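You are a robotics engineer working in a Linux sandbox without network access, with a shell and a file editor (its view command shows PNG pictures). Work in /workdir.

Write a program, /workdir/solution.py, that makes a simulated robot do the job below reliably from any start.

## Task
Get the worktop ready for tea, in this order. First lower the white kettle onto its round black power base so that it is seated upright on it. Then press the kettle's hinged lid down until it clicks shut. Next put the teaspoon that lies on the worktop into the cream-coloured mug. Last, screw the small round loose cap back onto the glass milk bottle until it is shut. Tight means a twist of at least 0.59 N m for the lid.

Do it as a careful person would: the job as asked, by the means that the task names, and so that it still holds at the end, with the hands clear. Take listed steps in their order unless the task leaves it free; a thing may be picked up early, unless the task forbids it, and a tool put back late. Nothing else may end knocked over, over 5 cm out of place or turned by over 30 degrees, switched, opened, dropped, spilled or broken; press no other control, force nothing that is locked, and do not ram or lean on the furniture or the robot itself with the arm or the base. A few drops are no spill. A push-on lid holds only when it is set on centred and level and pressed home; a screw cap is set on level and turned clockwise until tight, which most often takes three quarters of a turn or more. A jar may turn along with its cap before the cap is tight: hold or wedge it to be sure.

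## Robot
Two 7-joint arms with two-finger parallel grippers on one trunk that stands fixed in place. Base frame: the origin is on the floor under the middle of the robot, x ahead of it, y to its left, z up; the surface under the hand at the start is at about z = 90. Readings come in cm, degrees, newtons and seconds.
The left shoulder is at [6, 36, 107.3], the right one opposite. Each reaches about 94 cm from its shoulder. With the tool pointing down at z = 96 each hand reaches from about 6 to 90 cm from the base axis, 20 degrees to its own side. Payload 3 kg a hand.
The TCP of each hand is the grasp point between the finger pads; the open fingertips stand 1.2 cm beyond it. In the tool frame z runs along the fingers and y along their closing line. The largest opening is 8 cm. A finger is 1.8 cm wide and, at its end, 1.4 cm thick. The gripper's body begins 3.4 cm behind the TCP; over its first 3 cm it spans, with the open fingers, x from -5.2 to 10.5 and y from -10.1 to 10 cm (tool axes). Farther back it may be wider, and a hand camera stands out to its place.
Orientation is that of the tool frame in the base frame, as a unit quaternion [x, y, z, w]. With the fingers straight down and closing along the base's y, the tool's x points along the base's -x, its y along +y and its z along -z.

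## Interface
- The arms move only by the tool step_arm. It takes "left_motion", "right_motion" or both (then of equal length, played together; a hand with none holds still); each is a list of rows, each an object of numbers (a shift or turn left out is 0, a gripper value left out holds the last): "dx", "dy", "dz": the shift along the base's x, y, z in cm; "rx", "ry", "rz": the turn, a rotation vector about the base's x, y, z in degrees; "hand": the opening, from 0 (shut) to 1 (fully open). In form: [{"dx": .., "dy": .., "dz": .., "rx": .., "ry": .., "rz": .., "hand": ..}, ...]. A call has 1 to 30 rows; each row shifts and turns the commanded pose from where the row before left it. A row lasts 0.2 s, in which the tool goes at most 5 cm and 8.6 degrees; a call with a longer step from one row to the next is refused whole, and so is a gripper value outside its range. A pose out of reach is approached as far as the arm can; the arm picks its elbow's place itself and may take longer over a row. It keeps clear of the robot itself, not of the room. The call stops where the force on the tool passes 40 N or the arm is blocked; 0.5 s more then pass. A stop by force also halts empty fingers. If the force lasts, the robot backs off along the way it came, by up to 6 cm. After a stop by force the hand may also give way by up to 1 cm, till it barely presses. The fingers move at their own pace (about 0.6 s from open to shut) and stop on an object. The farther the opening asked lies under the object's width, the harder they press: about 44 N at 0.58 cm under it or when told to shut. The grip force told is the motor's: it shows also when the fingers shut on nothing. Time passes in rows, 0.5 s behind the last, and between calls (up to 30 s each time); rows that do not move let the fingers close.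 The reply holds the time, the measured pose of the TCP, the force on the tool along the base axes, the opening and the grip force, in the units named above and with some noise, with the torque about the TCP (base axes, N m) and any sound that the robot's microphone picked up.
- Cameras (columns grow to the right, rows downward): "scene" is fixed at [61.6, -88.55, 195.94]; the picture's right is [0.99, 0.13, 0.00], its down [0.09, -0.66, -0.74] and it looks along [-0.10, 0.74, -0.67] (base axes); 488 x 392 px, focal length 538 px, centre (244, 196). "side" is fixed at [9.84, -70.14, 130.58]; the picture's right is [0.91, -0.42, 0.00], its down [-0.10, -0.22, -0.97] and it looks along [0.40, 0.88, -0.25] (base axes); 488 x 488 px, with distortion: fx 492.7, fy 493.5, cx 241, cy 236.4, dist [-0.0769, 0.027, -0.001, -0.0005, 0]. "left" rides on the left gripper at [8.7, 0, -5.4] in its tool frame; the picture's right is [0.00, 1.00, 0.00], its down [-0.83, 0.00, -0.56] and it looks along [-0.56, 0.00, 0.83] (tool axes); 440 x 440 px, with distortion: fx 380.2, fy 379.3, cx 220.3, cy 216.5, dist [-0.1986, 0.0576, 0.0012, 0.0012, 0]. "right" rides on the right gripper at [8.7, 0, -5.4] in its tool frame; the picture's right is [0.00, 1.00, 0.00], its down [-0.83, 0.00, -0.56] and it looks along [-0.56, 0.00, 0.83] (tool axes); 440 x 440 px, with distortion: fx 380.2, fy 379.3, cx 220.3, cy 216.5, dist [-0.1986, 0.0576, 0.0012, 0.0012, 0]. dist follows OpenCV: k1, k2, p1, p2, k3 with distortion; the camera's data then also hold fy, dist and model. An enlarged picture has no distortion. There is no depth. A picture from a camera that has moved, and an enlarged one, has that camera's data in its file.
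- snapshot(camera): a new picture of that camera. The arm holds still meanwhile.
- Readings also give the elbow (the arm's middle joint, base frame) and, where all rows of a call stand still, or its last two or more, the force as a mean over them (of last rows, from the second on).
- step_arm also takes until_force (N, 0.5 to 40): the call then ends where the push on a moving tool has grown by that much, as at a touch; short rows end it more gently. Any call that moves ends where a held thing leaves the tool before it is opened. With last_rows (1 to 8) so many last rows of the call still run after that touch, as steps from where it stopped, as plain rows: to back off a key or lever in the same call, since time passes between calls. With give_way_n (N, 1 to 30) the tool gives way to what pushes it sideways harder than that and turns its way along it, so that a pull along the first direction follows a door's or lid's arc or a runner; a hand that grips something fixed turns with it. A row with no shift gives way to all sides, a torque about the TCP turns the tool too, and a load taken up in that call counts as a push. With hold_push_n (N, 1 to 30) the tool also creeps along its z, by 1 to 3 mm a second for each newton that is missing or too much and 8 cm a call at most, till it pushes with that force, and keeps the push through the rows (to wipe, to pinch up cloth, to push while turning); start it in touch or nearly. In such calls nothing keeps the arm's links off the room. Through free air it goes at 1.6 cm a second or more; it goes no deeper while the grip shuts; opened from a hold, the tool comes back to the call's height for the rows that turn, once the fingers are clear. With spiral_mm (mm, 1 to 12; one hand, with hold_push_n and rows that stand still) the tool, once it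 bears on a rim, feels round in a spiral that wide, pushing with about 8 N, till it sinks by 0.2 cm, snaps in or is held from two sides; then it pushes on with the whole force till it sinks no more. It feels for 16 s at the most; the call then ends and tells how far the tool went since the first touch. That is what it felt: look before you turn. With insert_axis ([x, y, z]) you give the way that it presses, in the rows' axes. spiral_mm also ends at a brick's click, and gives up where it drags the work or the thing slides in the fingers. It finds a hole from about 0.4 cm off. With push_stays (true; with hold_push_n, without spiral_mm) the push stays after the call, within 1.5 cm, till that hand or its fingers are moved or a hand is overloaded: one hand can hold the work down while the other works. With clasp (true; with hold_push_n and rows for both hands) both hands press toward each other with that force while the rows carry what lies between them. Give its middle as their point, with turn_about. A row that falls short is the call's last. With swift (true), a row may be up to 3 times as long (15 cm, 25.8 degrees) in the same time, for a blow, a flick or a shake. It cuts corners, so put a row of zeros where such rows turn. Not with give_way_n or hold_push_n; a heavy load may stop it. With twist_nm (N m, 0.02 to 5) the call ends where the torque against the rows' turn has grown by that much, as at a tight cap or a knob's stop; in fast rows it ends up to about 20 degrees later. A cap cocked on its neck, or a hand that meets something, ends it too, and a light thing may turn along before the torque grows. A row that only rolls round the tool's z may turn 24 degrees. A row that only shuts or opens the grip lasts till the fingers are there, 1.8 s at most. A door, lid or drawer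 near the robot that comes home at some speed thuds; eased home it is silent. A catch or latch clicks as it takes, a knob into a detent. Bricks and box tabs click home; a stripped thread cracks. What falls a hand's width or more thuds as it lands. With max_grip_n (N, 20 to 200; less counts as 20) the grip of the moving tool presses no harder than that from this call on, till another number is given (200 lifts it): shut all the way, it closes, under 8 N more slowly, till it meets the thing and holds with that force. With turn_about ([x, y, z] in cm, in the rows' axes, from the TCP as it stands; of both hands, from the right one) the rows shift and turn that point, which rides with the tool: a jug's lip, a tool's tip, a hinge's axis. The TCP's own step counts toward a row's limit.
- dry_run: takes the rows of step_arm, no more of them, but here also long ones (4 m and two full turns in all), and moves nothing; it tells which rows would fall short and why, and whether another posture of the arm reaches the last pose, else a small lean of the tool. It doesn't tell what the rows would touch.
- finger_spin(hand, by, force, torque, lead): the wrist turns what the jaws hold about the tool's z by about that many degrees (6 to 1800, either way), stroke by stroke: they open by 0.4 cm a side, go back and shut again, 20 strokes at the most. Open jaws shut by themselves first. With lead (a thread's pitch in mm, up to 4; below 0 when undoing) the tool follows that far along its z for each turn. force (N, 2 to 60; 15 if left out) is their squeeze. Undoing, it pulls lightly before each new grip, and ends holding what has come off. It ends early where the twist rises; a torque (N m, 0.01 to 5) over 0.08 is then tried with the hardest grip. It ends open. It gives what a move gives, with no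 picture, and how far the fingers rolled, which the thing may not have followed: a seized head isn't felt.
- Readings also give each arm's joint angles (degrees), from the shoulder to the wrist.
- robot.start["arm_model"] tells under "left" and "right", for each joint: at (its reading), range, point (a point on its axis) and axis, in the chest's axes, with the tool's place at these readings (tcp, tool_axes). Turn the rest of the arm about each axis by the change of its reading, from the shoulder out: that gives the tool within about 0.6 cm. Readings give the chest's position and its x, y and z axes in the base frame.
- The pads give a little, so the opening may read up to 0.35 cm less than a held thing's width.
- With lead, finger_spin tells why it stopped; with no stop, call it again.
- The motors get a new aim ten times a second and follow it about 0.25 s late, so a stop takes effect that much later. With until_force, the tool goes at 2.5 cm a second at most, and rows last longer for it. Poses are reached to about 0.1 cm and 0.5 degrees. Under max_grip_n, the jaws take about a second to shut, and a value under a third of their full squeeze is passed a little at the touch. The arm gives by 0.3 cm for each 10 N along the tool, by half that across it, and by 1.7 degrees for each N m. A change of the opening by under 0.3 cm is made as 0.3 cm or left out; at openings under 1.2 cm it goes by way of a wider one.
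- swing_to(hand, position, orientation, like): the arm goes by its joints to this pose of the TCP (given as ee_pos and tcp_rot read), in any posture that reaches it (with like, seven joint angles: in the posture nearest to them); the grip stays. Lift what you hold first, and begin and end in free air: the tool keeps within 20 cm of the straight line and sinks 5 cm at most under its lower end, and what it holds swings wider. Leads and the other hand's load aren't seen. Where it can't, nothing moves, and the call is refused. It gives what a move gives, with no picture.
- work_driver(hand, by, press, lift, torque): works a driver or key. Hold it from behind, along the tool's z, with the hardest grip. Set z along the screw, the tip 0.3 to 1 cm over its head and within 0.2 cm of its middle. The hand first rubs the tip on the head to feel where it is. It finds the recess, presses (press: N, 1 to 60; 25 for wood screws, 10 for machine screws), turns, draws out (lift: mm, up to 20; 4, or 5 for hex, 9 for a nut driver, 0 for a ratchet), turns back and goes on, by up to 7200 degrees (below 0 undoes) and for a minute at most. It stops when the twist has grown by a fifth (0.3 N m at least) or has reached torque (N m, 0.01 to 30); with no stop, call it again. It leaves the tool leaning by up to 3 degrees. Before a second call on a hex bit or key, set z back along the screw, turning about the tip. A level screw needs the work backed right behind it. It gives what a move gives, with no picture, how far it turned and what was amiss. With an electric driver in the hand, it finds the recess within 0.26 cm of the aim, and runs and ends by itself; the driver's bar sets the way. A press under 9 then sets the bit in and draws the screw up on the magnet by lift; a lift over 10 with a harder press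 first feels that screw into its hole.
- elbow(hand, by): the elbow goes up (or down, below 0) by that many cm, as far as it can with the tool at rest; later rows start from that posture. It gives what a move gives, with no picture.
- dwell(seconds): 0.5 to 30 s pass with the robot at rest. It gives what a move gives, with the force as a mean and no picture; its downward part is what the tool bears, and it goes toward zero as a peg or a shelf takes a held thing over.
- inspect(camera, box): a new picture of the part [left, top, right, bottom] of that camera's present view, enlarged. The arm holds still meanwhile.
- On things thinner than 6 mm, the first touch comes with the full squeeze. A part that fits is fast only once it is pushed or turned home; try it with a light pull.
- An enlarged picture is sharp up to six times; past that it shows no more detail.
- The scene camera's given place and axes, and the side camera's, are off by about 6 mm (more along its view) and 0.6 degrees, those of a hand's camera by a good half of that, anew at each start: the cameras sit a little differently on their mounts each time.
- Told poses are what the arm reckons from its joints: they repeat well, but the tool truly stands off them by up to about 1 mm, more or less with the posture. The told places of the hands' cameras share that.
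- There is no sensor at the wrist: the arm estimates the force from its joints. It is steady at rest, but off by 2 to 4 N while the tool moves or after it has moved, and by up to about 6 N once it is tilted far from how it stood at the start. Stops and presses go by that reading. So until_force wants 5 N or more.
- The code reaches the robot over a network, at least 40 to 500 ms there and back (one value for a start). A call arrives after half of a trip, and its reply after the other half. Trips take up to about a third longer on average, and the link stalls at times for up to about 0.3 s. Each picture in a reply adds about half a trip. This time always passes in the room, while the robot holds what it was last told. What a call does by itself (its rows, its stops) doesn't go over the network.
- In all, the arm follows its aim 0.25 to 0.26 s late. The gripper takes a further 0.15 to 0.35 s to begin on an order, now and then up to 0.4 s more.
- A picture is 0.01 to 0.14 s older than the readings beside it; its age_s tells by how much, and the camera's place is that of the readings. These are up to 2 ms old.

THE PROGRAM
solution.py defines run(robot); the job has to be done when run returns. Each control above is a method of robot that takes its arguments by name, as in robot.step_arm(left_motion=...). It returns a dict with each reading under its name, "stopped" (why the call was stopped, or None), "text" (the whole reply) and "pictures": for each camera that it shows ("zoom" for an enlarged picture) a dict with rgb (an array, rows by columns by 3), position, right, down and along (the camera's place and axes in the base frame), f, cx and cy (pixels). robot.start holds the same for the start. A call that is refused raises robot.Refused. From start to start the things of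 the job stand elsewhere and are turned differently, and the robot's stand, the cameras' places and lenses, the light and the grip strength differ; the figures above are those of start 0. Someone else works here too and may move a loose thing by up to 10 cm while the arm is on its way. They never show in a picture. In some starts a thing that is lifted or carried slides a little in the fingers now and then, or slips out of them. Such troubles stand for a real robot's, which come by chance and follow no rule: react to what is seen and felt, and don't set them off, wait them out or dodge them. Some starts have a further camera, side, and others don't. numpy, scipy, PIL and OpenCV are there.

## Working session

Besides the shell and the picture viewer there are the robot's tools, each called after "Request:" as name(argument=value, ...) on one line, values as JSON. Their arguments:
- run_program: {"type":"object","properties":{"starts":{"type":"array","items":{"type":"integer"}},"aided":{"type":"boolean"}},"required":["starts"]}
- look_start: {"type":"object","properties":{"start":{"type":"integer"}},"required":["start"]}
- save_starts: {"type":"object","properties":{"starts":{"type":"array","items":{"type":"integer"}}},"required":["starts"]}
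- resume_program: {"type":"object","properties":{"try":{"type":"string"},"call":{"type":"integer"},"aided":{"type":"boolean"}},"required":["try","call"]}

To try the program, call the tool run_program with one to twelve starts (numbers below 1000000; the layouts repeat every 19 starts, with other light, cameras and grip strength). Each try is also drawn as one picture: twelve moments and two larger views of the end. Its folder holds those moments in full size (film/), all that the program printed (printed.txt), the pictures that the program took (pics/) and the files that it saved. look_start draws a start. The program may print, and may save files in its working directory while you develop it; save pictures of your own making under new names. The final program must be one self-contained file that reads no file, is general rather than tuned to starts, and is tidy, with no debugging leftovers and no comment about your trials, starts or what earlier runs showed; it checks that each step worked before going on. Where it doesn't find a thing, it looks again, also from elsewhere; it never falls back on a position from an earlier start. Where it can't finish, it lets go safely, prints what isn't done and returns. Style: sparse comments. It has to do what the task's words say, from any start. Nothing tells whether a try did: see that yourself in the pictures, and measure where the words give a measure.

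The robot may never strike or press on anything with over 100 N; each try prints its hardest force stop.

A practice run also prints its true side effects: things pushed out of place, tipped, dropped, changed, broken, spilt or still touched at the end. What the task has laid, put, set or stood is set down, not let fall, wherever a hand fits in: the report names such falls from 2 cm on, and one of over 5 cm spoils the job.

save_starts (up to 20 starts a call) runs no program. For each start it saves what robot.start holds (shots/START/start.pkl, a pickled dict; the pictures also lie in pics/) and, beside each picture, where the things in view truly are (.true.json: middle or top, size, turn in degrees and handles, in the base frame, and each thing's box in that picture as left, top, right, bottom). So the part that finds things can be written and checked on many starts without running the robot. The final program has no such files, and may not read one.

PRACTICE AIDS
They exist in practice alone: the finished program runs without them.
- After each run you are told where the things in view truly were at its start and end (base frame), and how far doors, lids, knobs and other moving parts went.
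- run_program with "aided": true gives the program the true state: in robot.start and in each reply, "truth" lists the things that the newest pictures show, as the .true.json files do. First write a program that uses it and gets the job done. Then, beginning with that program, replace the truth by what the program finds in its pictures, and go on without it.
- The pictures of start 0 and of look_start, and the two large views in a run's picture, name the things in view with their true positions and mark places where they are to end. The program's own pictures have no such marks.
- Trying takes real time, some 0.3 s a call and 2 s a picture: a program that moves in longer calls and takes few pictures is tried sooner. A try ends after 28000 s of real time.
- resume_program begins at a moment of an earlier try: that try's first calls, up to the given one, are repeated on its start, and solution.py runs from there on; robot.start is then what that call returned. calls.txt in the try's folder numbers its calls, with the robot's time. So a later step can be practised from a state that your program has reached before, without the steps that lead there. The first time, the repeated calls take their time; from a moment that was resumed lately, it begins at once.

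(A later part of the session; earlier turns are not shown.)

```bash
cd /workdir && cat src/b_arm.py src/c_rig.py src/d_picture.py
```

```text
# ---------------------------------------------------------------- the arms

# Balls (joint, x, y, z, radius) that cover the right arm at zero readings, from its shoulder.
LINK_BALLS = np.array([
    (1, 0, -7.5, 0, 6.0), (1, 0, -2, -6, 6.5), (1, 0, 0, -14, 6.5), (1, 0, 0, -24, 8.0),
    (2, 0, 7.5, 0, 6.0), (2, 0, 3, 6, 6.5), (2, 0, 0, 13, 6.2), (2, 0, 0, 19, 6.2),
    (3, 1, 1, 25, 6.2), (3, 5, 3.5, 29, 6.0), (3, 8.2, 6, 31.6, 5.8),
    (4, 8.2, -6, 31.6, 5.8), (4, 8.2, 0, 31.6, 5.8), (4, 4, -3.5, 35, 6.0), (4, 0.3, -0.5, 40, 6.2),
    (5, 0, 0.5, 47, 6.2), (5, 0, 5, 52, 4.8), (5, 0, 7.7, 57, 3.8), (5, 0, 8.7, 62.5, 4.0),
    (5, 0, 8.2, 70, 5.2), (5, 0, 3, 70, 5.5),
    (6, 0, -1, 70, 5.2), (6, -8.8, 0, 66, 5.0), (6, -7.5, 0, 71, 5.4), (7, -8.8, 0, 77, 4.8)], float)
# Balls (x, y, z, radius) in the tool frame: hand body, wrist buttons, camera and its mount.
HAND_BALLS = np.array(
    [(0, y, -5.6, 2.2) for y in np.linspace(-8.2, 8.2, 7)]
    + [(0, y, -8.0, 3.0) for y in np.linspace(-7.6, 7.6, 5)]
    + [(0, 6.2, -12.2, 3.0), (0, -6.2, -12.2, 3.0), (9.0, 0, -5.8, 2.0), (6.0, 0, -7.8, 1.4)]
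    + [(-4.0, y, z, 1.5) for y in (-1.0, 1.0) for z in (-5.6, -7.6)], float)
LINKS, BODY = len(LINK_BALLS), len(LINK_BALLS) + len(HAND_BALLS)
REST = np.array([0.0, -32.0, 0.0, 105.0, 0.0, 100.0, 0.0])


def finger_balls(opening):
    return np.array([(0, s * (opening / 2 + y), z, r) for s in (-1, 1)
                     for y, z, r in ((0.7, 0.3, 1.0), (1.2, -2.0, 1.4))], float)


class Arm:
    """Kinematics of one arm, for many postures at once."""

    def __init__(self, model, chest, mirrored):
        self.low, self.high = np.array(model["range"], float).T
        self.axes = unit(model["axis"])
        self.points = np.array(model["point"], float) + chest
        self.shoulder = self.points[0].copy()
        tcp = frame(np.array(model["tcp"]) + chest, Rotation.from_matrix(np.array(model["tool_axes"]).T).as_matrix())
        links = self.links(-np.array(model["at"], float)[None])[0]
        self.axes = np.einsum("jab,jb->ja", links[:, :3, :3], self.axes)
        self.points = np.array([apply(T, p) for T, p in zip(links, self.points)])
        self.tcp = links[6] @ tcp
        self.ball_link = LINK_BALLS[:, 0].astype(int) - 1
        self.ball_place = LINK_BALLS[:, 1:4] * [1, -1 if mirrored else 1, 1] + self.shoulder
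        stock = RNG.uniform(np.maximum(self.low + 8, -150), np.minimum(self.high - 8, 195), (100000, 7))
        poses = np.concatenate([self.pose(part) for part in np.split(stock, 20)])
        useful = (np.abs(place(poses)[:, 2] - TOP - 25) < 35) & (place(poses)[:, 0] > -10) & (poses[:, 2, 2] < 0.4)
        self.stock, self.index = stock[useful], KDTree(np.c_[place(poses), 20 * poses[:, :3, 2]][useful])

    def links(self, q):
        K = np.cross(np.eye(3), self.axes[:, None, :])
        twist = frame(-(K @ self.points[..., None])[..., 0], K)
        twist[:, 3, 3] = 0
        a = np.radians(q)[..., None, None]
        T = np.eye(4) + np.sin(a) * twist + (1 - np.cos(a)) * (twist @ twist)
        for j in range(1, 7):
            T[:, j] = T[:, j - 1] @ T[:, j]
        return T

    def pose(self, q):
        return self.links(np.reshape(q, (-1, 7)))[:, 6].reshape(np.shape(q)[:-1] + (4, 4)) @ self.tcp

    def solve(self, goals, q, rounds=30, damping=0.05):
        """Damped least squares from the postures q; gives the postures and which of them arrived."""
        q, busy = np.array(q, float), np.arange(len(q))
        for _ in range(rounds):
            links = self.links(q[busy])
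            tool = links[:, 6] @ self.tcp
            miss = np.c_[(place(goals[busy]) - place(tool)) / 30, np.radians(turn_between(tool, goals[busy]))]
            far = norm(miss) > 1.5e-3
            busy, links, tool, miss = busy[far], links[far], tool[far], miss[far]
            if not len(busy):
                break
            axes = (links[..., :3, :3] @ self.axes[..., None])[..., 0]
            points = (links[..., :3, :3] @ self.points[..., None])[..., 0] + place(links)
            Jt = np.concatenate([np.cross(axes, place(tool)[:, None] - points) / 30, axes], -1)
            miss *= np.minimum(1, 0.6 / norm(miss))[:, None]
            step = Jt @ np.linalg.solve(Jt.transpose(0, 2, 1) @ Jt + damping ** 2 * np.eye(6), miss[..., None])
            q[busy] = np.clip(q[busy] + np.degrees(step[..., 0]), self.low, self.high)
        return q, ~np.isin(np.arange(len(q)), busy)

    def seeds(self, goals):
        """For each goal, one of the stored postures that bring the tool near it."""
        near = self.index.query(np.c_[place(goals), 20 * goals[:, :3, 2]], 12)[1]
        q = self.stock[near[np.arange(len(goals)), RNG.integers(0, 12, len(goals))]]
        poses, middle = self.pose(q), (self.low[6] + self.high[6]) / 2
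        roll = bearing((inv(poses) @ goals)[:, :3, 0]) * np.sign(self.axes[6] @ self.tcp[:3, 2])
        q[:, 6] = np.clip(middle + wrap(q[:, 6] + roll - middle), self.low[6], self.high[6])
        return q

    def slack(self, q):
        return np.minimum(q - self.low, self.high - q).min(-1)

    def balls(self, q, riding):
        """Centres (posture, ball, xyz) and radii of the links' balls, then of those riding on the tool."""
        links = self.links(q)
        own = links[:, self.ball_link]
        centres = (own[..., :3, :3] @ self.ball_place[..., None])[..., 0] + place(own)
        return (np.concatenate([centres, apply(links[:, 6] @ self.tcp, riding[:, :3])], 1),
                np.r_[LINK_BALLS[:, 4], riding[:, 3]])


# ---------------------------------------------------------------- obstacles and path planning

class Solid:
    """Boxes (three ranges), upright cylinders (x, y, radius, low, high) and balls (x, y, z, radius)."""

    def __init__(self, boxes=(), cylinders=(), balls=()):
        self.boxes = np.array(boxes, float).reshape(-1, 3, 2)
        self.cylinders = np.array(cylinders, float).reshape(-1, 5)
        self.balls = np.array(balls, float).reshape(-1, 4)
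        hoops = [np.c_[[x, y, z] + (r - 1) * heading(np.arange(0, 360, 25)), np.ones(15)]
                 for x, y, r, low, high in self.cylinders for z in np.arange(low + 1, high, 3.0)]
        self.shell = np.vstack(hoops + [self.balls])
        corners = np.vstack([self.boxes[..., 0], self.boxes[..., 1], self.shell[:, :3] - self.shell[:, 3:] - 3,
                             self.shell[:, :3] + self.shell[:, 3:] + 3])
        self.bounds = corners.min(0) - 12, corners.max(0) + 12

    def distance(self, points):
        """Distance of points from the surface, negative inside; only near ones are told exactly."""
        result = np.full(points.shape[:-1], 20.0)
        near = ((points > self.bounds[0]) & (points < self.bounds[1])).all(-1)
        points, best = points[near], result[near]
        for box in self.boxes:
            out = np.abs(points - box.mean(1)) - (box[:, 1] - box[:, 0]) / 2
            best = np.minimum(best, norm(np.maximum(out, 0)) + np.minimum(out.max(-1, initial=-99), 0))
        for x, y, radius, low, high in self.cylinders:
            side = np.hypot(points[:, 0] - x, points[:, 1] - y) - radius
            end = np.abs(points[:, 2] - (low + high) / 2) - (high - low) / 2
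            best = np.minimum(best, np.hypot(side.clip(0), end.clip(0)) + np.minimum(np.maximum(side, end), 0))
        if len(self.balls):
            best = np.minimum(best, (spacing(points, self.balls[:, :3]) - self.balls[:, 3]).min(-1))
        result[near] = best
        return result


def distance_to(placed, points):
    """Distance of points from the nearest of some solids, each given as (pose, solid)."""
    return np.min([solid.distance(apply(inv(pose), points)) for pose, solid in placed], 0)


Plan = namedtuple("Plan", "index posture score")
Task = namedtuple("Task", "solid poses")


class Space:
    """The room that one arm and its hand have among the obstacles and over the worktop."""

    def __init__(self, arm, posture, obstacles, worktop, opening):
        self.arm, self.posture, self.obstacles, self.worktop = arm, posture, obstacles, worktop
        self.riding, self.pits = np.vstack([HAND_BALLS, finger_balls(opening)]), []

    def laden(self, balls, pits):
        """Adds a small load, which is not to be taken into the pits."""
        self.riding, self.pits = np.vstack([self.riding, balls]), pits
        return self

    def gaps(self, centres, radii, body, task):
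        """Least gap of balls; at a task only the first so many keep off the worktop and its thing.

        Gaps to these two count for more, as their places are known best."""
        least = (distance_to(self.obstacles, centres) - radii).min(-1)
        if task is not None:
            centres, radii = centres[..., :body, :], radii[:body]
            handled = (task.solid.distance(apply(inv(task.poses), centres)) - radii).min(-1)
            least = np.minimum(least, 2.5 * handled + 0.5)
        return np.minimum(least, 1.5 * (distance_to([self.worktop], centres) - radii).min(-1))

    def clearance(self, q, task=None):
        """Least gap for each posture; the arm's links count with an extra margin."""
        centres, radii = self.arm.balls(q.reshape(-1, 7), self.riding)
        padded = radii + (np.arange(len(radii)) < LINKS)
        least = self.gaps(centres[:, 4:].reshape(q.shape[:-1] + (-1, 3)), padded[4:], BODY - 4, task)
        for near, far, margin in ((slice(0, 8), slice(19, None), 1.5), (slice(8, 19), slice(LINKS, None), -1.0)):
            own = spacing(centres[:, near], centres[:, far]) - radii[near, None] - radii[far]
            least = np.minimum(least, own.min((1, 2)).reshape(least.shape) - margin)
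        if self.pits:
            least = np.minimum(least, distance_to(self.pits, centres[:, -1]).reshape(least.shape))
        return least

    def passable(self, paths, task, need=0.4):
        """The numbers of the paths along which the hand alone has room."""
        index = np.flatnonzero(norm(place(paths) - self.arm.shoulder).max(1) < 100)
        for step in RNG.permutation(paths.shape[1]):
            here = task and Task(task.solid, np.broadcast_to(task.poses, paths.shape)[index, step])
            centres = apply(paths[index, step], self.riding[:, :3])
            index = index[self.gaps(centres, self.riding[:, 3], len(HAND_BALLS), here) > need]
        return index

    def sift(self, paths, task=None, merit=0.0, tries=600, need=0.4, thrift=0.004):
        """Ranks the tool paths (path, step) that the arm can follow, each with a posture to start in.

        A task gives the solid that is handled and its pose at every step. Thrift favours nearby postures."""
        index = self.passable(paths, task, need)
        if not len(index):
            return []
        index = np.resize(RNG.permutation(index), tries)
        q = self.arm.seeds(paths[index, 0])
        q[::4] = self.posture + RNG.normal(0, 12, q[::4].shape)
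        q, fine = self.arm.solve(paths[index, 0], q)
        index, track, stride = index[fine], q[fine, None], np.zeros(fine.sum())
        for step in range(1, paths.shape[1]):
            q, fine = self.arm.solve(paths[index, step], track[:, -1], rounds=7, damping=0.02)
            stride = np.maximum(stride, np.abs(q - track[:, -1]).max(1, initial=0))
            fine &= stride < 28
            index, track, stride = index[fine], np.concatenate([track, q[:, None]], 1)[fine], stride[fine]
        if not len(index):
            return []
        gap = self.clearance(track, task and Task(task.solid, np.broadcast_to(task.poses, paths.shape)[index]))
        slack = self.arm.slack(track).min(1)
        score = (np.minimum(gap.min(1), 3) + 0.3 * np.minimum(gap, 4).mean(1) + 0.12 * np.minimum(slack, 18)
                 - 0.05 * stride + np.broadcast_to(merit, len(paths))[index]
                 - thrift * norm(track[:, 0] - self.posture) - 0.003 * norm(track[:, 0, :5] - REST[:5]))
        fine = (gap.min(1) > need) & (slack > 4)
        return [Plan(index[i], track[i, 0], score[i]) for i in np.argsort(-score) if fine[i]]

    def route(self, goal, margin, rounds=700):
        """Postures that lead to the goal by straight joint moves (bidirectional RRT), or None."""
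        start = self.posture
        ends = self.clearance(np.array([start, goal])) - 0.15

        def free(a, b):
            q = np.linspace(a, b, int(np.abs(b - a).max() / 2.0) + 2)
            need = np.minimum(ends[0] + margin * norm(q - start) / 30, ends[1] + margin * norm(q - goal) / 30)
            return (self.clearance(q) >= np.minimum(need, margin)).all()

        def grow(tree, target):
            nodes, parents = tree
            i = int(np.argmin(norm(np.array(nodes) - target)))
            way = target - nodes[i]
            new = nodes[i] + way * min(1.0, RNG.uniform(15, 70) / max(norm(way), 1e-6))
            if not free(nodes[i], new):
                return None
            nodes.append(new)
            parents.append(i)
            return new

        def branch(tree):
            i, out = len(tree[0]) - 1, []
            while i >= 0:
                out.append(tree[0][i])
                i = tree[1][i]
            return out

        if free(start, goal):
            return [start, goal]
        trees = [([start], [-1]), ([goal], [-1])]
        for k in range(rounds):
            target = start + RNG.uniform() * (goal - start) + RNG.normal(0, 30 + 0.1 * k, 7)
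            reached = new = grow(trees[k % 2], np.clip(target, self.arm.low + 4, self.arm.high - 4))
            while reached is not None:
                reached = grow(trees[1 - k % 2], new)
                if reached is not None and norm(reached - new) < 1e-6:
                    return self.shorten(branch(trees[0])[::-1] + branch(trees[1])[1:], free)
        return None

    @staticmethod
    def shorten(path, free):
        for _ in range(30):
            if len(path) < 3:
                break
            i, j = np.sort(RNG.choice(len(path) - 1, 2, replace=False))
            a, b = (path[k] + RNG.uniform() * (path[k + 1] - path[k]) for k in (i, j))
            if free(a, b):
                path = path[:i + 1] + [a, b] + path[j + 1:]
        out, i = [path[0]], 0
        while i < len(path) - 1:
            i = next(j for j in range(len(path) - 1, i, -1) if j == i + 1 or free(path[i], path[j]))
            out.append(path[i])
        return out


# ---------------------------------------------------------------- the robot

def partner(hand):
    return HANDS[1 - HANDS.index(hand)]


class Rig:
    """The robot's controls, in poses and postures."""
    clicks = 0

    def __init__(self, robot):
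        self.robot, self.read, self.arms, self.mounts = robot, dict(robot.start), {}, {}
        for hand in HANDS:
            data = self.read["pictures"][hand]
            self.arms[hand] = Arm(self.read["arm_model"][hand], np.array(self.read["chest position"]), hand == "left")
            self.mounts[hand] = true_mount(data, inv(self.pose(hand)) @ camera_pose(data), self.opening(hand))

    def call(self, name, **arguments):
        try:
            reply = getattr(self.robot, name)(**arguments)
        except self.robot.Refused as refusal:
            raise Trouble(f"{name} was refused: {refusal}") from refusal
        self.read.update(reply)
        self.clicks += "click" in str(reply.get("heard"))
        return reply

    def pose(self, hand):
        return frame(self.read[hand + "_ee_pos"], Rotation.from_quat(self.read[hand + "_tcp_rot"]).as_matrix())

    def joints(self, hand):
        return np.array(self.read[hand + "_joint angles"], float)

    def opening(self, hand):
        return self.read[hand + "_gripper_width"]

    def twist(self, hand):
        return self.read[hand + "_wrist_torque"][2]

    def snapshot(self, hand):
        self.call("dwell", seconds=0.5)
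        tool = self.pose(hand)
        picture = Picture(self.call("snapshot", camera=hand)["pictures"][hand], tool @ self.mounts[hand])
        for side in (-1, 1):
            picture.blank(apply(tool, (FINGER_HULL + [0, self.opening(hand) / 2, 0]) * [1, side, 1]))
        return picture

    def rows(self, hand, rows, **options):
        return self.call("step_arm", **{hand + "_motion": rows}, **options)

    def grip(self, hand, opening):
        self.rows(hand, [{"hand": opening / 8}, {}, {}], max_grip_n=200)

    def glide(self, hand, path, step=3.0, angle=7.0, ease=0, **options):
        """Takes the tool along a path of poses; tells why it was stopped, if it was."""
        def rows_for(poses, slow):
            return np.concatenate([poses[:1], resample(poses, step, angle, slow)])

        path = rows_for(np.concatenate([self.pose(hand)[None], path.reshape(-1, 4, 4)]), 0)
        marks = np.linspace(0, len(path) - 1, -(-len(path) // (28 - ease)) + 1).astype(int)
        for a, b in itertools.pairwise(marks):
            poses = rows_for(path[a:b + 1], ease)
            changes = np.c_[np.diff(place(poses), axis=0), turn_between(poses[:-1], poses[1:])].round(4)
            rows = [dict(zip(("dx", "dy", "dz", "rx", "ry", "rz"), row)) for row in changes.tolist()]
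            stopped = self.rows(hand, rows, **options)["stopped"]
            if stopped:
                return stopped
        return None

    def move(self, hand, path, *pace, **options):
        stopped = self.glide(hand, path, *pace, **options)
        if stopped or norm(place(self.pose(hand)) - place(path.reshape(-1, 4, 4)[-1])) > 1.5:
            raise Trouble(f"the {hand} hand did not get where it should: {stopped}")

    def roll(self, hand, angle, pace, **options):
        """Turns the tool about the upright through its TCP, and gives way a little to a push from the side."""
        tool, push = self.pose(hand), level(np.array(self.read[hand + "_force"]))
        axes = turn(UP, np.linspace(0, angle, 9)[1:]) @ tool[:3, :3]
        self.move(hand, frame(place(tool) + 0.008 * push, axes), 1.0, pace, **options)

    def travel(self, hand, route):
        """Follows a route of postures in swings that each keep near their straight line."""
        arm = self.arms[hand]

        def straight(tips):
            return (norm(tips - np.linspace(tips[0], tips[-1], len(tips))).max() < 9
                    and tips[:, 2].min() > tips[[0, -1], 2].min() - 3)

        for a, b in itertools.pairwise(route):
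            for count in itertools.count(int(np.abs(b - a).max() // 100) + 1):
                q = np.linspace(a, b, 8 * count + 1)
                if all(straight(place(arm.pose(q[8 * k:8 * k + 9]))) for k in range(count)):
                    break
            for stop, goal in zip(q[8::8], arm.pose(q[8::8])):
                reply = self.call("swing_to", hand=hand, position=place(goal).tolist(), like=stop.tolist(),
                                  orientation=Rotation.from_matrix(goal[:3, :3]).as_quat().tolist())
                meant, reached = arm.balls(np.array([stop, self.joints(hand)]), HAND_BALLS)[0]
                if reply["stopped"] or norm(reached - meant).max() > 6:
                    raise Trouble(f"the {hand} arm left its way: {reply['stopped']}")


# ---------------------------------------------------------------- pictures

# Edges of a finger pad, as pairs of ends in the tool frame, with y counted from the pad's face.
PAD_EDGES = np.array([
    ((0.90, -0.045, 1.00), (0.90, 0.945, 1.02)), ((0.89, 1.003, 0.90), (0.89, 1.007, -0.51)),
    ((0.82, 0.909, -0.51), (-0.85, 0.901, -0.51)), ((-0.86, 0.888, -0.52), (-0.85, 0.092, -0.50)),
    ((-0.87, 0.060, -0.50), (-0.87, 0.048, 0.12)), ((-0.49, -0.111, 0.48), (0.01, -0.293, 0.54))])
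FINGER_HULL = np.array([(x, y, z) for x in (-1.1, 1.1)
                        for y, z in ((-0.4, 1.2), (1.7, 1.2), (-0.4, -0.6), (1.3, -3), (3.2, -3))])


def sample(image, pixels):
    """Bilinear values of an image at pixels (..., 2)."""
    flat = pixels.reshape(-1, 2).astype(np.float32)
    padded = np.resize(flat, (len(flat) // 512 + 1, 512, 2))
    values = cv2.remap(image, padded, None, cv2.INTER_LINEAR, borderMode=cv2.BORDER_REPLICATE)
    return values.reshape((-1,) + image.shape[2:])[:len(flat)].reshape(pixels.shape[:-1] + image.shape[2:])


def blur(image, sigma):
    return cv2.GaussianBlur(image, (0, 0), sigma)


def tensor(tones, sigma):
    """Squared gradients (xx, xy, yy) of an image without its soft shading, summed over the colours."""
    smooth = blur(tones[..., :3], sigma) - blur(tones[..., :3], 3 * sigma)
    gx, gy = (cv2.Scharr(smooth, cv2.CV_32F, *order, scale=sigma / 32) for order in ((1, 0), (0, 1)))
    return np.stack([(gx * gx).sum(-1), (gx * gy).sum(-1), (gy * gy).sum(-1)], -1)


def lattice(*steps, count=2):
    """Offsets on a regular grid; a step of zero leaves that axis out."""
    return np.array(list(itertools.product(*(np.arange(-count, count + 1) * s if s else [0.0] for s in steps))))


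class Picture:
    """A picture with its camera's pose; its tones are log brightness, redness, blueness and roughness."""

    def __init__(self, data, pose):
        self.pose, self.eye = pose, place(pose)
        self.focal = np.array([data["f"], data.get("fy", data["f"])])
        self.centre = np.array([data["cx"], data["cy"]])
        self.lens = data.get("dist", [0.0] * 5)
        red, green, blue = np.log(np.moveaxis(data["rgb"], -1, 0).astype(np.float32) + 12)
        tones = np.stack([(red + 2 * green + blue) / 4, red - green, blue - (red + green) / 2], -1)
        energy = tensor(tones, 1.0)[..., ::2].sum(-1)
        self.tones = np.dstack([tones, blur(energy / (energy + 0.016 ** 2), 1.0)])
        self.usable = np.pad(np.ones(np.array(red.shape) - 6, np.float32), 3)
        self.tensors = {}

    def pixels(self, points):
        local = (points - self.eye) @ self.pose[:3, :3]
        depth = np.maximum(local[..., 2], 0.01)
        x, y = local[..., 0] / depth, local[..., 1] / depth
        k1, k2, p1, p2, k3 = self.lens
        r2 = np.minimum(x * x + y * y, 1.5)
        gain = 1 + r2 * (k1 + r2 * (k2 + r2 * k3))
        bent = np.stack([x * gain + 2 * p1 * x * y + p2 * (r2 + 2 * x * x),
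                         y * gain + 2 * p2 * x * y + p1 * (r2 + 2 * y * y)], -1)
        return np.clip(bent * self.focal + self.centre, -999, 1999)

    def scale(self, point):
        """Pixels to a centimetre at a point."""
        return self.focal[0] / norm(point - self.eye)

    def blank(self, corners):
        cv2.fillConvexPoly(self.usable, cv2.convexHull(self.pixels(corners).astype(np.int32)), 0)

    def colours(self, points):
        """Tones at points, and which of the points are in view."""
        pixels = self.pixels(points)
        return sample(self.tones, pixels), sample(self.usable, pixels)

    def edges(self, points, tangents, width):
        """Squared gradient across and along curves at their points, and which points are in view."""
        sigma = min((0.9, 1.4, 2.2, 3.5, 5.5), key=lambda s: abs(s - width))
        if sigma not in self.tensors:
            self.tensors[sigma] = tensor(self.tones, sigma)
        pixels = self.pixels(points)
        u, v = np.moveaxis(unit(self.pixels(points + 0.05 * tangents) - pixels), -1, 0)
        xx, xy, yy = np.moveaxis(sample(self.tensors[sigma], pixels), -1, 0)
        along = np.maximum(xx * u * u + 2 * xy * u * v + yy * v * v, 0)
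        return np.maximum(xx + yy - along, 0), along, sample(self.usable, pixels)

    def strength(self, poses, points, tangents, width):
        """How strong the edges are under curves set at each of the poses; made to be climbed."""
        across, _, seen = self.edges(apply(poses, points), tangents @ np.swapaxes(poses[..., :3, :3], -1, -2), width)
        return (np.log1p(across / 0.012 ** 2) * seen).sum(-1), seen.sum(-1)


def camera_pose(data):
    axes = np.array([data["right"], data["down"], data["along"]]).T
    return frame(data["position"], Rotation.from_matrix(axes).as_matrix())


def true_mount(data, mount, opening):
    """Where a hand's camera really sits on the tool, from the finger pads in its picture."""
    ends = PAD_EDGES + [0, opening / 2, 0]
    ends = np.concatenate([ends, ends * [1, -1, 1]])
    lines = [polyline(pair, 0.12)[1:-1] for pair in ends]
    points = np.vstack(lines)
    tangents = np.vstack([np.tile(unit(b - a), (len(line), 1)) for (a, b), line in zip(ends, lines)])
    for step, count in ((0.13, 6), (0.06, 2), (0.03, 2), (0.012, 2)):
        offsets = lattice(step, step, 1.7 * step, 5 * step * (count == 2), count=count)
        trials = mount @ upright(offsets[:, :3], offsets[:, 3])
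        total, seen = Picture(data, mount).strength(mount @ inv(trials), points, tangents, 25 * step + 0.6)
        mount = trials[np.argmax(total / (seen + 10))]
    return mount


class Chart:
    """Level sections through the room as the pictures show them, on a grid around a pose."""

    def __init__(self, pictures, pose, extents, density):
        self.pictures, self.pose, self.density = pictures, pose, density
        self.x, self.y = np.meshgrid(*(np.arange(-extent, extent, 1 / density) for extent in extents))
        self.sections = {}

    def section(self, height):
        """Edge directions (cosine and sine of twice the normal's angle) summed over the pictures, and their count."""
        if height not in self.sections:
            points, total = apply(self.pose, xyz(self.x, self.y, height)), 0
            for picture in self.pictures:
                tones, seen = picture.colours(points)
                xx, xy, yy = np.moveaxis(tensor(tones, 1.0), -1, 0)
                energy = xx + yy + 0.015 ** 2
                total = total + np.array([xx - yy, 2 * xy, energy]) / energy * cv2.erode(seen, np.ones((5, 5)))
            self.sections[height] = total
        return self.sections[height]
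```

```bash
cd /workdir && cat src/e_things.py src/f_find.py
```

```text
# ---------------------------------------------------------------- what the things look like

ALL, NEAR, FAR = (0, 1), (1, 0), (-1, 0)


def arc(radius, z, facing=ALL, start=0, stop=360):
    """Rows (point, tangent, normal) of a level ring; it shows where the normal faces the eye."""
    radial = heading(np.arange(start, stop, np.clip(25 / radius, 5, 10)))
    return np.c_[radius * radial + z * UP, np.cross(UP, radial), facing[0] * radial + facing[1] * UP]


def stroke(corners, step=0.5):
    points = polyline(corners, step)
    return np.c_[points, unit(np.gradient(points, axis=0)), np.zeros_like(points)]


def disc(radius, z, centre=(0, 0)):
    return np.vstack([[*centre, z] + r * radius * heading(np.arange(0, 360, step)) for r, step in ((0.5, 60), (1, 30))])


class Outline:
    """Fixed curves, and the contours of round walls (radius, z) and of tubes (x, y, z, radius)."""

    def __init__(self, curves, walls=(), tubes=()):
        self.curves = np.vstack(curves)
        self.walls = [stroke([(r, 0, z) for r, z in wall], 0.6) for wall in walls]
        self.tubes = [polyline(tube, 0.6) for tube in tubes]

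    def trace(self, eye):
        """Points and tangents of the edges that an eye at this place sees."""
        points, tangents, normals = np.split(self.curves, 3, 1)
        shown = ((eye - points) * normals).sum(-1) >= 0
        parts = [(points[shown], tangents[shown])]
        for wall, side in itertools.product(self.walls, (-1, 1)):
            radius, z, slope = wall[:, 0], wall[:, 2], wall[:, 3] / wall[:, 5]
            cosine = (radius + slope * (eye[2] - z)) / norm(eye[:2])
            radial = heading(bearing(eye) + side * np.degrees(np.arccos(cosine.clip(-1, 1))))
            shown = np.abs(cosine) < 0.95
            parts.append((level(radius[:, None] * radial, z)[shown], unit(slope[:, None] * radial + UP)[shown]))
        for tube, side in itertools.product(self.tubes, (-1, 1)):
            along, sight = unit(np.gradient(tube[:, :3], axis=0)), unit(tube[:, :3] - eye)
            across = np.cross(along, sight)
            shown = norm(across) > 0.45
            parts.append(((tube[:, :3] + side * tube[:, 3:] * unit(across))[shown], along[shown]))
        return [np.vstack(column) for column in zip(*parts)]


# A mark says how the tones at some points differ from the worktop's: their weighted sum should lie
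# nearer to the second of its levels than to the first.
Mark = namedtuple("Mark", "points weights levels")
DARK, BLUE, RED, YELLOW, ROUGH = (-1, 0, 0, 0), (0, -0.5, 1, 0), (0, 1, 0, 0), (0, -1.2, -1.5, 0), (0, 0, 0, 1)
BUSY, PLAIN = (ROUGH, (0.1, 0.5)), (ROUGH, (0.6, 0.2))

# A kind of thing, in a frame at the middle of its foot. Its keys are level curves to search for.
Kind = namedtuple("Kind", "solid outline keys marks turns")


def lid_frame(angle):
    """The kettle lid's frame, at the middle of its underside, when it stands open by the angle."""
    return frame(HINGE, turn(LEFT, angle)) @ frame(-level(HINGE))


def kettle_kind(lid_angle):
    handle = [(7.0, 17.85), (9.5, 18.1), (11.55, 17.3), (12.35, 15.7), (12.55, 7.6), (11.2, 4.8), (8.4, 3.9)]
    handle = [(x, 0, z, 1.15) for x, z in handle]
    lid, is_open = lid_frame(lid_angle), lid_angle > 45
    plate = apply(lid, np.vstack([disc(5.0, 0.3), disc(2.0, 0.5), [KNOB - 0.8 * UP]]))
    switch = [(*(r * heading(-60))[:2], 2.3, 1.5) for r in (9.3, 11.3)]
    solid = Solid(cylinders=[(0, 0, 7.9, 0, 6), (0, 0, 7.4, 6, 12), (0, 0, 6.8, 12, 19.7)],
                  balls=[*polyline(handle, 1.6), *[(*point, 1.3) for point in plate], *switch, (-6.8, 0, 18.6, 1.3)])
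    brim = arc(5.85, 0.1, (0, 0), 20, 340)
    curves = [np.c_[apply(lid, brim[:, :3]), brim[:, 3:6] @ lid[:3, :3].T, brim[:, 6:]],
              arc(7.87, 1.9, (1, 0.09)), arc(6.0, 19.17, NEAR)]
    curves += [arc(5.85, 19.5, ALL, 25, 140), arc(5.85, 19.5, ALL, 220, 335)] * is_open
    marks = [Mark(part, DARK, (0.25, 0.8)) for part in (polyline(handle, 1.0)[1:-1, :3], apply(lid, disc(4.5, 0.3)))]
    outline = Outline(curves, [[(7.75, 2), (7.15, 8), (6.05, 18.5)]], [handle])
    return Kind(solid, outline, [arc(5.85, 19.5 if is_open else 20.0)], marks, True)


def mug_kind(with_spoon):
    handle = [(x, 0, z, 0.65) for x, z in ((4.3, 7.8), (5.7, 7.9), (6.8, 6.9), (7.0, 4.6), (4.3, 2.1))]
    spoon_room = [(*point, 0.45) for r, z in ((4.5, 11), (5.2, 13.5)) for point in arc(r, z)[::4, :3]]
    solid = Solid(cylinders=[(0, 0, 4.0, 0, 9.6)],
                  balls=[*polyline(handle, 1.2) + [0, 0, 0, 0.3], *spoon_room * with_spoon])
    outline = Outline([arc(3.9, 9.4), arc(3.55, 9.4), arc(3.8, 0.2, NEAR)], [[(3.9, 0.8), (3.9, 9)]], [handle])
    marks = [Mark(disc(3.0, 8.5), YELLOW, (0.04, 0.12)), Mark(polyline(handle, 0.5)[2:-3, :3], YELLOW, (0, 0.06))]
    return Kind(solid, outline, [arc(3.7, 9.5)], marks, True)


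def bottle_kind(capped):
    solid = Solid(cylinders=[(0, 0, 3.6, 0, 10), (0, 0, 3.0, 10, 14), (0, 0, 2.3, 14, 19.2)])
    top = [arc(2.1, 19.15), arc(1.6, 19.05), arc(2.15, 18.0, NEAR)] if capped else [arc(1.8, 18.7), arc(1.9, 17.25)]
    wall = [(3.6, 0.8), (3.62, 8.3), (3.25, 10.5), (2.62, 13), (1.9, 16.5)]
    marks = [Mark(disc(1.8, 11), (0.2, -0.5, 1, 0), (-0.02, 0.04)), Mark(arc(1.9, 18.3)[:, :3], *BUSY)]
    return Kind(solid, Outline([*top, arc(2.6, 13), arc(3.5, 0.15, NEAR)], [wall]), [arc(1.9, 18.2)], marks, False)


def cap_kind():
    marks = [Mark(disc(1.9, 1.1), BLUE, (0, 0.08)), Mark(disc(1.9, 1.1), *BUSY), Mark(arc(3.8, 0)[:, :3], *PLAIN)]
    outline = Outline([arc(2.1, 1.1), arc(1.6, 1.05), arc(2.17, 0.02, NEAR)])
    return Kind(Solid(cylinders=[(0, 0, 2.2, 0, 1.2)]), outline, [arc(2.15, 0.8)], marks, False)


def spoon_kind():
    half = np.array([(-6.95, 0.15, 0.15), (-6.3, 0.42, 0.25), (-3, 0.3, 0.65), (0, 0.2, 1.05), (1.9, 0.15, 1.2)])
    handle = np.vstack([stroke(half * [1, side, 1], 0.45) for side in (-1, 1)])
    normals, radii = heading(np.arange(5, 360, 10)), np.array([2.15, 1.45, 0])
    bowl = np.c_[[4.8, 0, 0.9] + radii * unit(radii * normals), np.cross(UP, normals), 0 * normals]
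    solid = Solid(balls=[(x, 0, 0.7, 0.7) for x in range(-6, 3)] + [(4.5, 0, 0.7, 1.5), (6, 0, 0.7, 1.1)])
    flanks = [[(-8.5, 0, 0), (-7, 1.8 * s, 0), (1, 1.8 * s, 0), (4.5, 3 * s, 0), (8.5, 0, 0)] for s in (-1, 1)]
    marks = [Mark(disc(1.1, 0.7, (4.8, 0)), *BUSY), Mark(handle[:, :3] * [1, 0, 1], *BUSY),
             Mark(np.vstack([polyline(flank, 1.0) for flank in flanks]), *PLAIN)]
    return Kind(solid, Outline([handle, bowl]), [handle, bowl], marks, True)


def slab_kind(x, y, radius, height, blueness):
    """A thing with a rounded oblong top, whose corners have their centres at x and y."""
    corners = np.array([(x, y, height), (-x, y, height), (-x, -y, height), (x, -y, height)])
    rim = np.vstack([corner + radius * heading(np.linspace(0, 90, 6) + 90 * k) for k, corner in enumerate(corners)])
    rim = stroke(np.vstack([rim, rim[:1]]), 1.0)
    solid = Solid([[(-x - a, x + a), (-y - b, y + b), (0, height + 0.3)] for a, b in ((radius, 0), (0, radius))],
                  [(*corner[:2], radius, 0, height + 0.3) for corner in corners])
    return Kind(solid, Outline([rim]), [rim], [Mark(rim[::3, :3] * [0.92, 0.92, 1], BLUE, blueness)], False)


HINGE, KNOB = np.array([6.2, 0, 19.9]), np.array([-1.3, 0, 2.7])
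SPOON_GRIP, SPOON_TIP = np.array([-3.6, 0, 0.58]), np.array([7.0, 0, 1.0])
SPOON_BOWL = np.vstack([stroke([(x, side * y, z) for x, y, z in (
    (1.6, 0.17, 1.2), (2.3, 0.3, 1.12), (2.75, 0.62, 1.0), (3.4, 1.15, 0.9), (4.4, 1.45, 0.85), (5.5, 1.35, 0.9),
    (6.5, 0.85, 1.0), (6.95, 0.15, 1.0))], 0.15) for side in (-1, 1)])
SPOON_KEEL = stroke([(x, 0, z) for x, z in (
    (1.6, 1.12), (2.1, 1.0), (2.45, 0.65), (2.9, 0.33), (3.6, 0.08), (4.6, 0), (5.7, 0.15), (6.95, 0.95))], 0.06)
KINDS = {
    "basin": slab_kind(8.5, 10.2, 8.0, 14.2, (0.25, 0.75)),
    "scale": slab_kind(8.9, 6.3, 2.2, 1.7, (0.03, 0.09)),
    "timer": Kind(Solid(cylinders=[(0, 0, 3.3, 0, 6.2)]), Outline([arc(3.1, 5.3)]), [arc(3.1, 5.3)],
                  [Mark(disc(2.2, 5.9), RED, (0.25, 0.75))], False),
    "kettle": kettle_kind(82),
    "base": Kind(Solid(cylinders=[(0, 0, 9.1, 0, 2.4)]), Outline([arc(8.95, 2.25), arc(7.9, 1.65), arc(9, 0.1, NEAR)]),
                 [arc(9.0, 1.8)], [Mark(disc(7.0, 1.7), DARK, (0.3, 0.9))], False),
    "mug": mug_kind(False),
    "bottle": bottle_kind(False),
    "cap": cap_kind(),
    "spoon": spoon_kind(),
}

# The room's frame lies on the worktop in the corner, with x toward the back wall and y toward the left one.
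DEPTH = 72.6
FURNITURE = Solid([
    [(0, 50), (-300, 50), (-90, 200)], [(-300, 50), (0, 50), (-90, 200)],           # walls
    [(-33, 0), (-170, -55), (52, 200)], [(-29, 0), (-170, -55), (50, 200)],         # cupboard and its light
    [(-38, 0), (-170, -86), (56, 200)], [(-21, 0), (-62, 0), (58, 200)],            # its handles, shelf
    [(-10, 0), (-62, 0), (41, 200)], [(-3.5, 0), (-38.5, -34.5), (12, 21)],         # brackets, plug
    [(-22, 0), (-80, -46), (0, 17)], [(-52, 0), (-170, -110), (0, 16)]])            # crockery, draining rack
WORKTOP = Solid([[(-DEPTH - 1, 0), (-300, 0), (-90, 0.5)], [(-300, 0), (-300, 0), (-90, -8)]])
BRINK = Solid([[(-300, -DEPTH), (-300, 0), (-90, 200)]])
OVER_BASIN = Solid([[(-16, 16), (-18, 18), (0, 200)]])
ROOM_EDGES = Outline([stroke(ends, 2.0) for ends in (
    [(-DEPTH, -105, 0), (-DEPTH, 0, 0), (-1, 0, 0)], [(-0.5, -50, 0), (-0.5, 0, 0)], [(0, -50, 0.9), (0, 0, 0.9)],
    [(0, 0, 1), (0, 0, 35)])])


# ---------------------------------------------------------------- finding things

STAY = 0.04


def agreements(picture, poses, points, tangents, width):
    """How well the picture's edges run along curves set at the poses, point by point, and which points are in view."""
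    across, along, seen = picture.edges(apply(poses, points), tangents @ np.swapaxes(poses[..., :3, :3], -1, -2), width)
    return ((across - 3 * along) / (across + 3 * along + 0.012 ** 2)).clip(-0.3), seen


def alignment(picture, poses, points, tangents, width):
    agreement, seen = agreements(picture, poses, points, tangents, width)
    return (agreement * seen).sum(-1), seen.sum(-1)


def in_sight(points, eye, placed, depth=0.5):
    """Which points are not hidden from the eye by the solids."""
    steps = np.minimum(np.r_[1:10:1.0, 10:45:1.8][:, None, None], norm(eye - points)[:, None])
    return distance_to(placed, points + steps * unit(eye - points)).min(0) > -depth


def traced(picture, outline, pose, placed):
    points, tangents = outline.trace(apply(inv(pose), picture.eye))
    shown = in_sight(apply(pose, points), picture.eye, placed) if placed else slice(None)
    return points[shown], tangents[shown]


def settle(pictures, outline, pose, placed, reach, arm=0.0):
    """Slides an outline over its level until it fits; with a lever arm it may turn as well."""
    first = pose
    for step in reach / 2.0 ** np.arange(1, 6):
        offsets = lattice(step, step, arm and np.degrees(step / arm))
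        trials, score = pose @ upright(level(offsets), offsets[:, 2]), np.full(len(offsets), 1e-3)
        for picture in pictures:
            total, seen = picture.strength(trials, *traced(picture, outline, pose, placed),
                                           step * picture.scale(place(pose)))
            score += total / (seen + 5) * seen.mean()
        strayed = np.hypot(norm(place(trials) - place(first)), arm * np.radians(norm(turn_between(first, trials))))
        pose = trials[np.argmax(np.log(score) - STAY * (strayed / reach) ** 2)]
    return pose


def find_room(pictures):
    """The room's frame, from the worktop's front edge, the dark strip at its back and the left wall's foot."""
    angles, backs = np.meshgrid(np.arange(-70, 70.1, 1.0), np.arange(80, 150, 0.7))
    poses = upright(TOP * UP, angles.ravel()) @ frame(xyz(backs.ravel(), 0, 0))
    y = np.arange(-50, 50, 3.0)
    score = 0
    for picture in pictures:
        score += 0.6 * alignment(picture, poses, xyz(-DEPTH - 0.3, y, 0), np.tile(LEFT, (len(y), 1)), 2.2)[0]
        (top, a), (strip, _), (wall, b) = (picture.colours(apply(poses, xyz(x, y, z)))
                                           for x, z in ((-2.5, 0), (-0.3, 0.4), (0, 2.8)))
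        score += 3 * (np.clip((np.minimum(top, wall) - strip)[..., 0] / 0.5 - 0.6, 0, 1) * a * b).sum(-1)
    poses = poses[np.argmax(score)] @ frame(xyz(0, np.arange(45, 110, 0.4), 0))
    corner = stroke([(-DEPTH, 0, 0), (0, 0, 0), (0, 0, 40)], 2.0)
    score = sum(alignment(picture, poses, corner[:, :3], corner[:, 3:6], 1.4)[0] for picture in pictures)
    return poses[np.argmax(score)]


def worktop_tone(picture, room):
    tones, seen = picture.colours(apply(room, lattice(3, 5, 0, count=11) + [-37, -56, 0]))
    tones = tones[seen > 0.9] if (seen > 0.9).sum() > 5 else picture.tones[::9, ::9].reshape(-1, 4)
    return np.median(tones[tones[:, 0] >= np.percentile(tones[:, 0], 30)], 0) * [1, 1, 1, 0]


def marked(pictures, marks, poses, room):
    """How well the pictures show all the marks at each of the poses, up to 1."""
    grounds, result = [worktop_tone(picture, room) for picture in pictures], 1.0
    for points, weights, (bad, good) in marks:
        total, count = 0, 0
        for picture, ground in zip(pictures, grounds):
            tones, seen = picture.colours(apply(poses, points))
            shown = np.clip(((tones - ground) @ weights - bad) / (good - bad), 0, 1)
            total, count = total + (shown * seen).sum(-1), count + seen.sum(-1)
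        result = result * np.minimum(1, 0.15 + (total + 0.5) / (count + 1))
    return result


def response(chart, key, yaw):
    """How well the chart's edges follow a key curve that is turned by yaw, for each of its places."""
    half = int(norm(key[:, :2]).max() * chart.density) + 3
    cells = np.round(key[:, :3] @ turn(UP, yaw).T * chart.density).astype(int) + half
    kernel = np.zeros((2 * half + 1, 2 * half + 1, 3), np.float32)
    np.add.at(kernel, (cells[:, 1], cells[:, 0]), level(-heading(2 * (bearing(key[:, 3:6]) + yaw)), 1) / len(cells))
    cosine, sine, views = (cv2.filter2D(image, -1, blur(kernel[..., k], 0.8), borderType=cv2.BORDER_CONSTANT)
                           for k, image in enumerate(chart.section(float(key[:, 2].mean().round(1)))))
    return (cosine + sine) / (views + 0.6)


def candidates(chart, kind):
    """Poses at which all the kind's keys fit the chart better than nearby, and how well."""
    best, best_yaw = np.full(chart.x.shape, -1.0), np.zeros(chart.x.shape)
    for yaw in np.arange(0, 360, 4 if len(kind.keys) > 1 else 360):
        score = np.min([response(chart, key, yaw) for key in kind.keys], 0)
        best_yaw[score > best] = yaw
        best = np.maximum(best, score)
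    cells = np.nonzero((best == ndimage.maximum_filter(best, 7)) & (best > 0.03))
    return chart.pose @ upright(xyz(chart.x[cells], chart.y[cells], 0), best_yaw[cells]), best[cells]


def likeness(pictures, kind, pose, others):
    """How well the edges in the pictures follow the kind's outline at the pose, up to 1."""
    total, count = 0, 0
    for picture in pictures:
        edges = traced(picture, kind.outline, pose, others + [(pose, kind.solid)])
        agreement, seen = alignment(picture, pose, *edges, 0.08 * picture.scale(apply(pose, kind.keys[0][0, :3])))
        total, count = total + agreement, count + seen
    return total / (count + 12)


def best_turn(pictures, kind, pose, room):
    poses = pose @ upright((0, 0, 0), np.arange(0, 360, 8.0))
    pictures = [picture for picture in pictures if picture.colours(apply(pose, kind.keys[0][:, :3]))[1].any()]
    score = 60.0 * len(pictures) * marked(pictures, kind.marks, poses, room) + np.zeros(len(poses))
    for picture, (k, trial) in itertools.product(pictures, enumerate(poses)):
        edges = traced(picture, kind.outline, trial, [(trial, kind.solid)])
        total, seen = alignment(picture, trial, *edges, 0.3 * picture.scale(place(pose)))
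        score[k] += total - 0.25 * seen
    return poses[np.argmax(score)]


def fit(pictures, kind, pose, others):
    """The better of a wide and a narrow search, as strong edges nearby may draw the wide one off."""
    placed = others + [(pose, kind.solid)]
    return max((settle(pictures, kind.outline, pose, placed, reach, 7.0 * kind.turns) for reach in (0.8, 0.35)),
               key=lambda settled: likeness(pictures, kind, settled, others))


def find(chart, kind, room, others, known):
    """The likeliest pose of a kind of thing on the worktop and how sure it is; a known pose is favoured."""
    def rated(guess, favour=1.0):
        pose = fit(pictures, kind, guess, others)
        return pose, favour * likeness(pictures, kind, pose, others) * marked(pictures, kind.marks, pose, room)

    pictures, (poses, scores) = chart.pictures, candidates(chart, kind)
    spots = place(inv(room) @ poses)
    free = (spots[:, 0] > -DEPTH) & (distance_to([(room, FURNITURE), *others], place(poses) + 0.8 * UP) > 0)
    poses, scores, found = poses[free], scores[free], [(None, 0.0) if known is None else rated(known, 1.2)]
    if not len(poses):
        return found[0]
    free_turn = kind.turns and len(kind.keys) == 1
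    trials = poses[:, None] @ upright((0, 0, 0), np.arange(0, 360, 15 if free_turn else 360))
    scores = scores * marked(pictures, kind.marks, trials, room).max(1)
    for k in np.argsort(-scores)[:4]:
        if scores[k] > 0.5 * scores.max():
            found.append(rated(best_turn(pictures, kind, poses[k], room) if free_turn else poses[k]))
    return max(found, key=lambda pair: pair[1])


def cord_over(picture, base, room):
    """Points at which the white cord shows against the kettle's dark base."""
    grid = lattice(0.2, 0.2, 0, count=45).reshape(91, 91, 3)
    points = apply(base, grid + 2.5 * UP)
    tones, seen = picture.colours(points)
    glare = 2 * tones[..., 0] - ndimage.grey_opening(tones[..., 0], 9) - worktop_tone(picture, room)[0]
    return points[(glare * seen > 1.15) & (norm(grid) < 8.2)][::4]


class Imprint:
    """The edges that a gripped thing shows to the hand's camera, by which it is followed if it slips."""
    PLAY = np.array([0.5, 0.2, 0.08, 1.5, 3, 5])

    def __init__(self, picture, kind, pose):
        points, self.tangents = traced(picture, kind.outline, pose, [(pose, kind.solid)])
        offsets = np.linspace(-0.45, 0.45, 61)[:, None]
        trials = points + offsets[..., None] * unit(np.cross(self.tangents, points - apply(inv(pose), picture.eye)))
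        across, along, seen = picture.edges(apply(pose, trials), self.tangents @ pose[:3, :3].T, 1.4)
        merit = (across - 3 * along) * seen * np.exp(-10 * offsets ** 2)
        clear = merit.max(0) > 0.012 ** 2
        self.points, self.tangents = trials[merit.argmax(0), np.arange(len(points))][clear], self.tangents[clear]
        self.first = {width: self.contrast(picture, pose, width) for width in (5.5, 3.5, 2.2, 1.4)}

    def contrast(self, picture, poses, width):
        tangents = self.tangents @ np.swapaxes(poses[..., :3, :3], -1, -2)
        across, _, seen = picture.edges(apply(poses, self.points), tangents, width)
        return np.log1p(across / 0.012 ** 2) * seen

    def follow(self, picture, pose, pivot):
        """The pose to which the thing has shifted and swivelled about the pivot, and how sure that is, up to 1."""
        def rate(moves, width):
            poses = pose @ frame(pivot + moves[:, :3], spin(moves[:, 3:])) @ frame(-pivot)
            shares = np.minimum(self.contrast(picture, poses, width), self.first[width]).sum(-1)
            shares /= self.first[width].sum() + 1
            return poses, shares, np.argsort(0.03 * norm(moves / self.PLAY) - shares)

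        found = [np.zeros(6)]
        for spread, widths in ((0.3, (2.2, 1.4)), (1.0, (3.5, 2.2, 1.4)), (1.5, (5.5, 3.5, 2.2, 1.4))):
            moves = RNG.normal(0, self.PLAY, (400, 6)) * draw(0, spread, (400, 1))
            for width in np.repeat(widths, 3):
                best = moves[rate(moves, width)[2][:20]]
                moves = RNG.multivariate_normal(best.mean(0), 2.5 * np.cov(best.T), len(moves))
            found.append(best[0])
        poses, shares, order = rate(np.array(found), 1.4)
        return poses[order[0]], shares[order[0]]


def spoon_in_hand(picture, tool, held, rolled):
    """The tool's pose in the frame of a spoon that may have swivelled and slid in the pads, and how sure that is."""
    pitches, slides = (grid.ravel() for grid in np.meshgrid(np.arange(-10, 90, 2.0), np.arange(-2, 4.5, 0.2)))
    helds, scores = frame(xyz(-slides, 0, 0)) @ held @ frame(axes=turn(LEFT, pitches)), []
    curves = np.vstack([SPOON_BOWL] + [SPOON_KEEL] * rolled)
    for roll in (-90, 90) if rolled else (0,):
        lying = frame(SPOON_GRIP, turn(AHEAD, roll) @ turn(LEFT, 7 * rolled)) @ frame(-SPOON_GRIP)
        total, seen = alignment(picture, tool @ inv(helds) @ lying, curves[:, :3], curves[:, 3:6], 1.4)
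        scores.append(total / (seen + 12))
    scores = np.max(scores, 0)
    return helds[np.argmax(scores - 0.01 * np.minimum(np.abs(pitches / 5) + np.abs(slides / 0.5), 4))], scores.max()


def spoon_in_mug(picture, mug):
    """How much the mug's light rim is darkened at some spot, as by a spoon that leans across it."""
    rings = lattice(0.15, 0.15, 0, count=3)[:, None] + 3.72 * heading(np.arange(0, 360, 2.0)) + 9.5 * UP
    rim = max(picture.colours(apply(mug, rings))[0][..., 0], key=np.mean)
    return (ndimage.grey_closing(rim, 15, mode="wrap") - rim).max()
```

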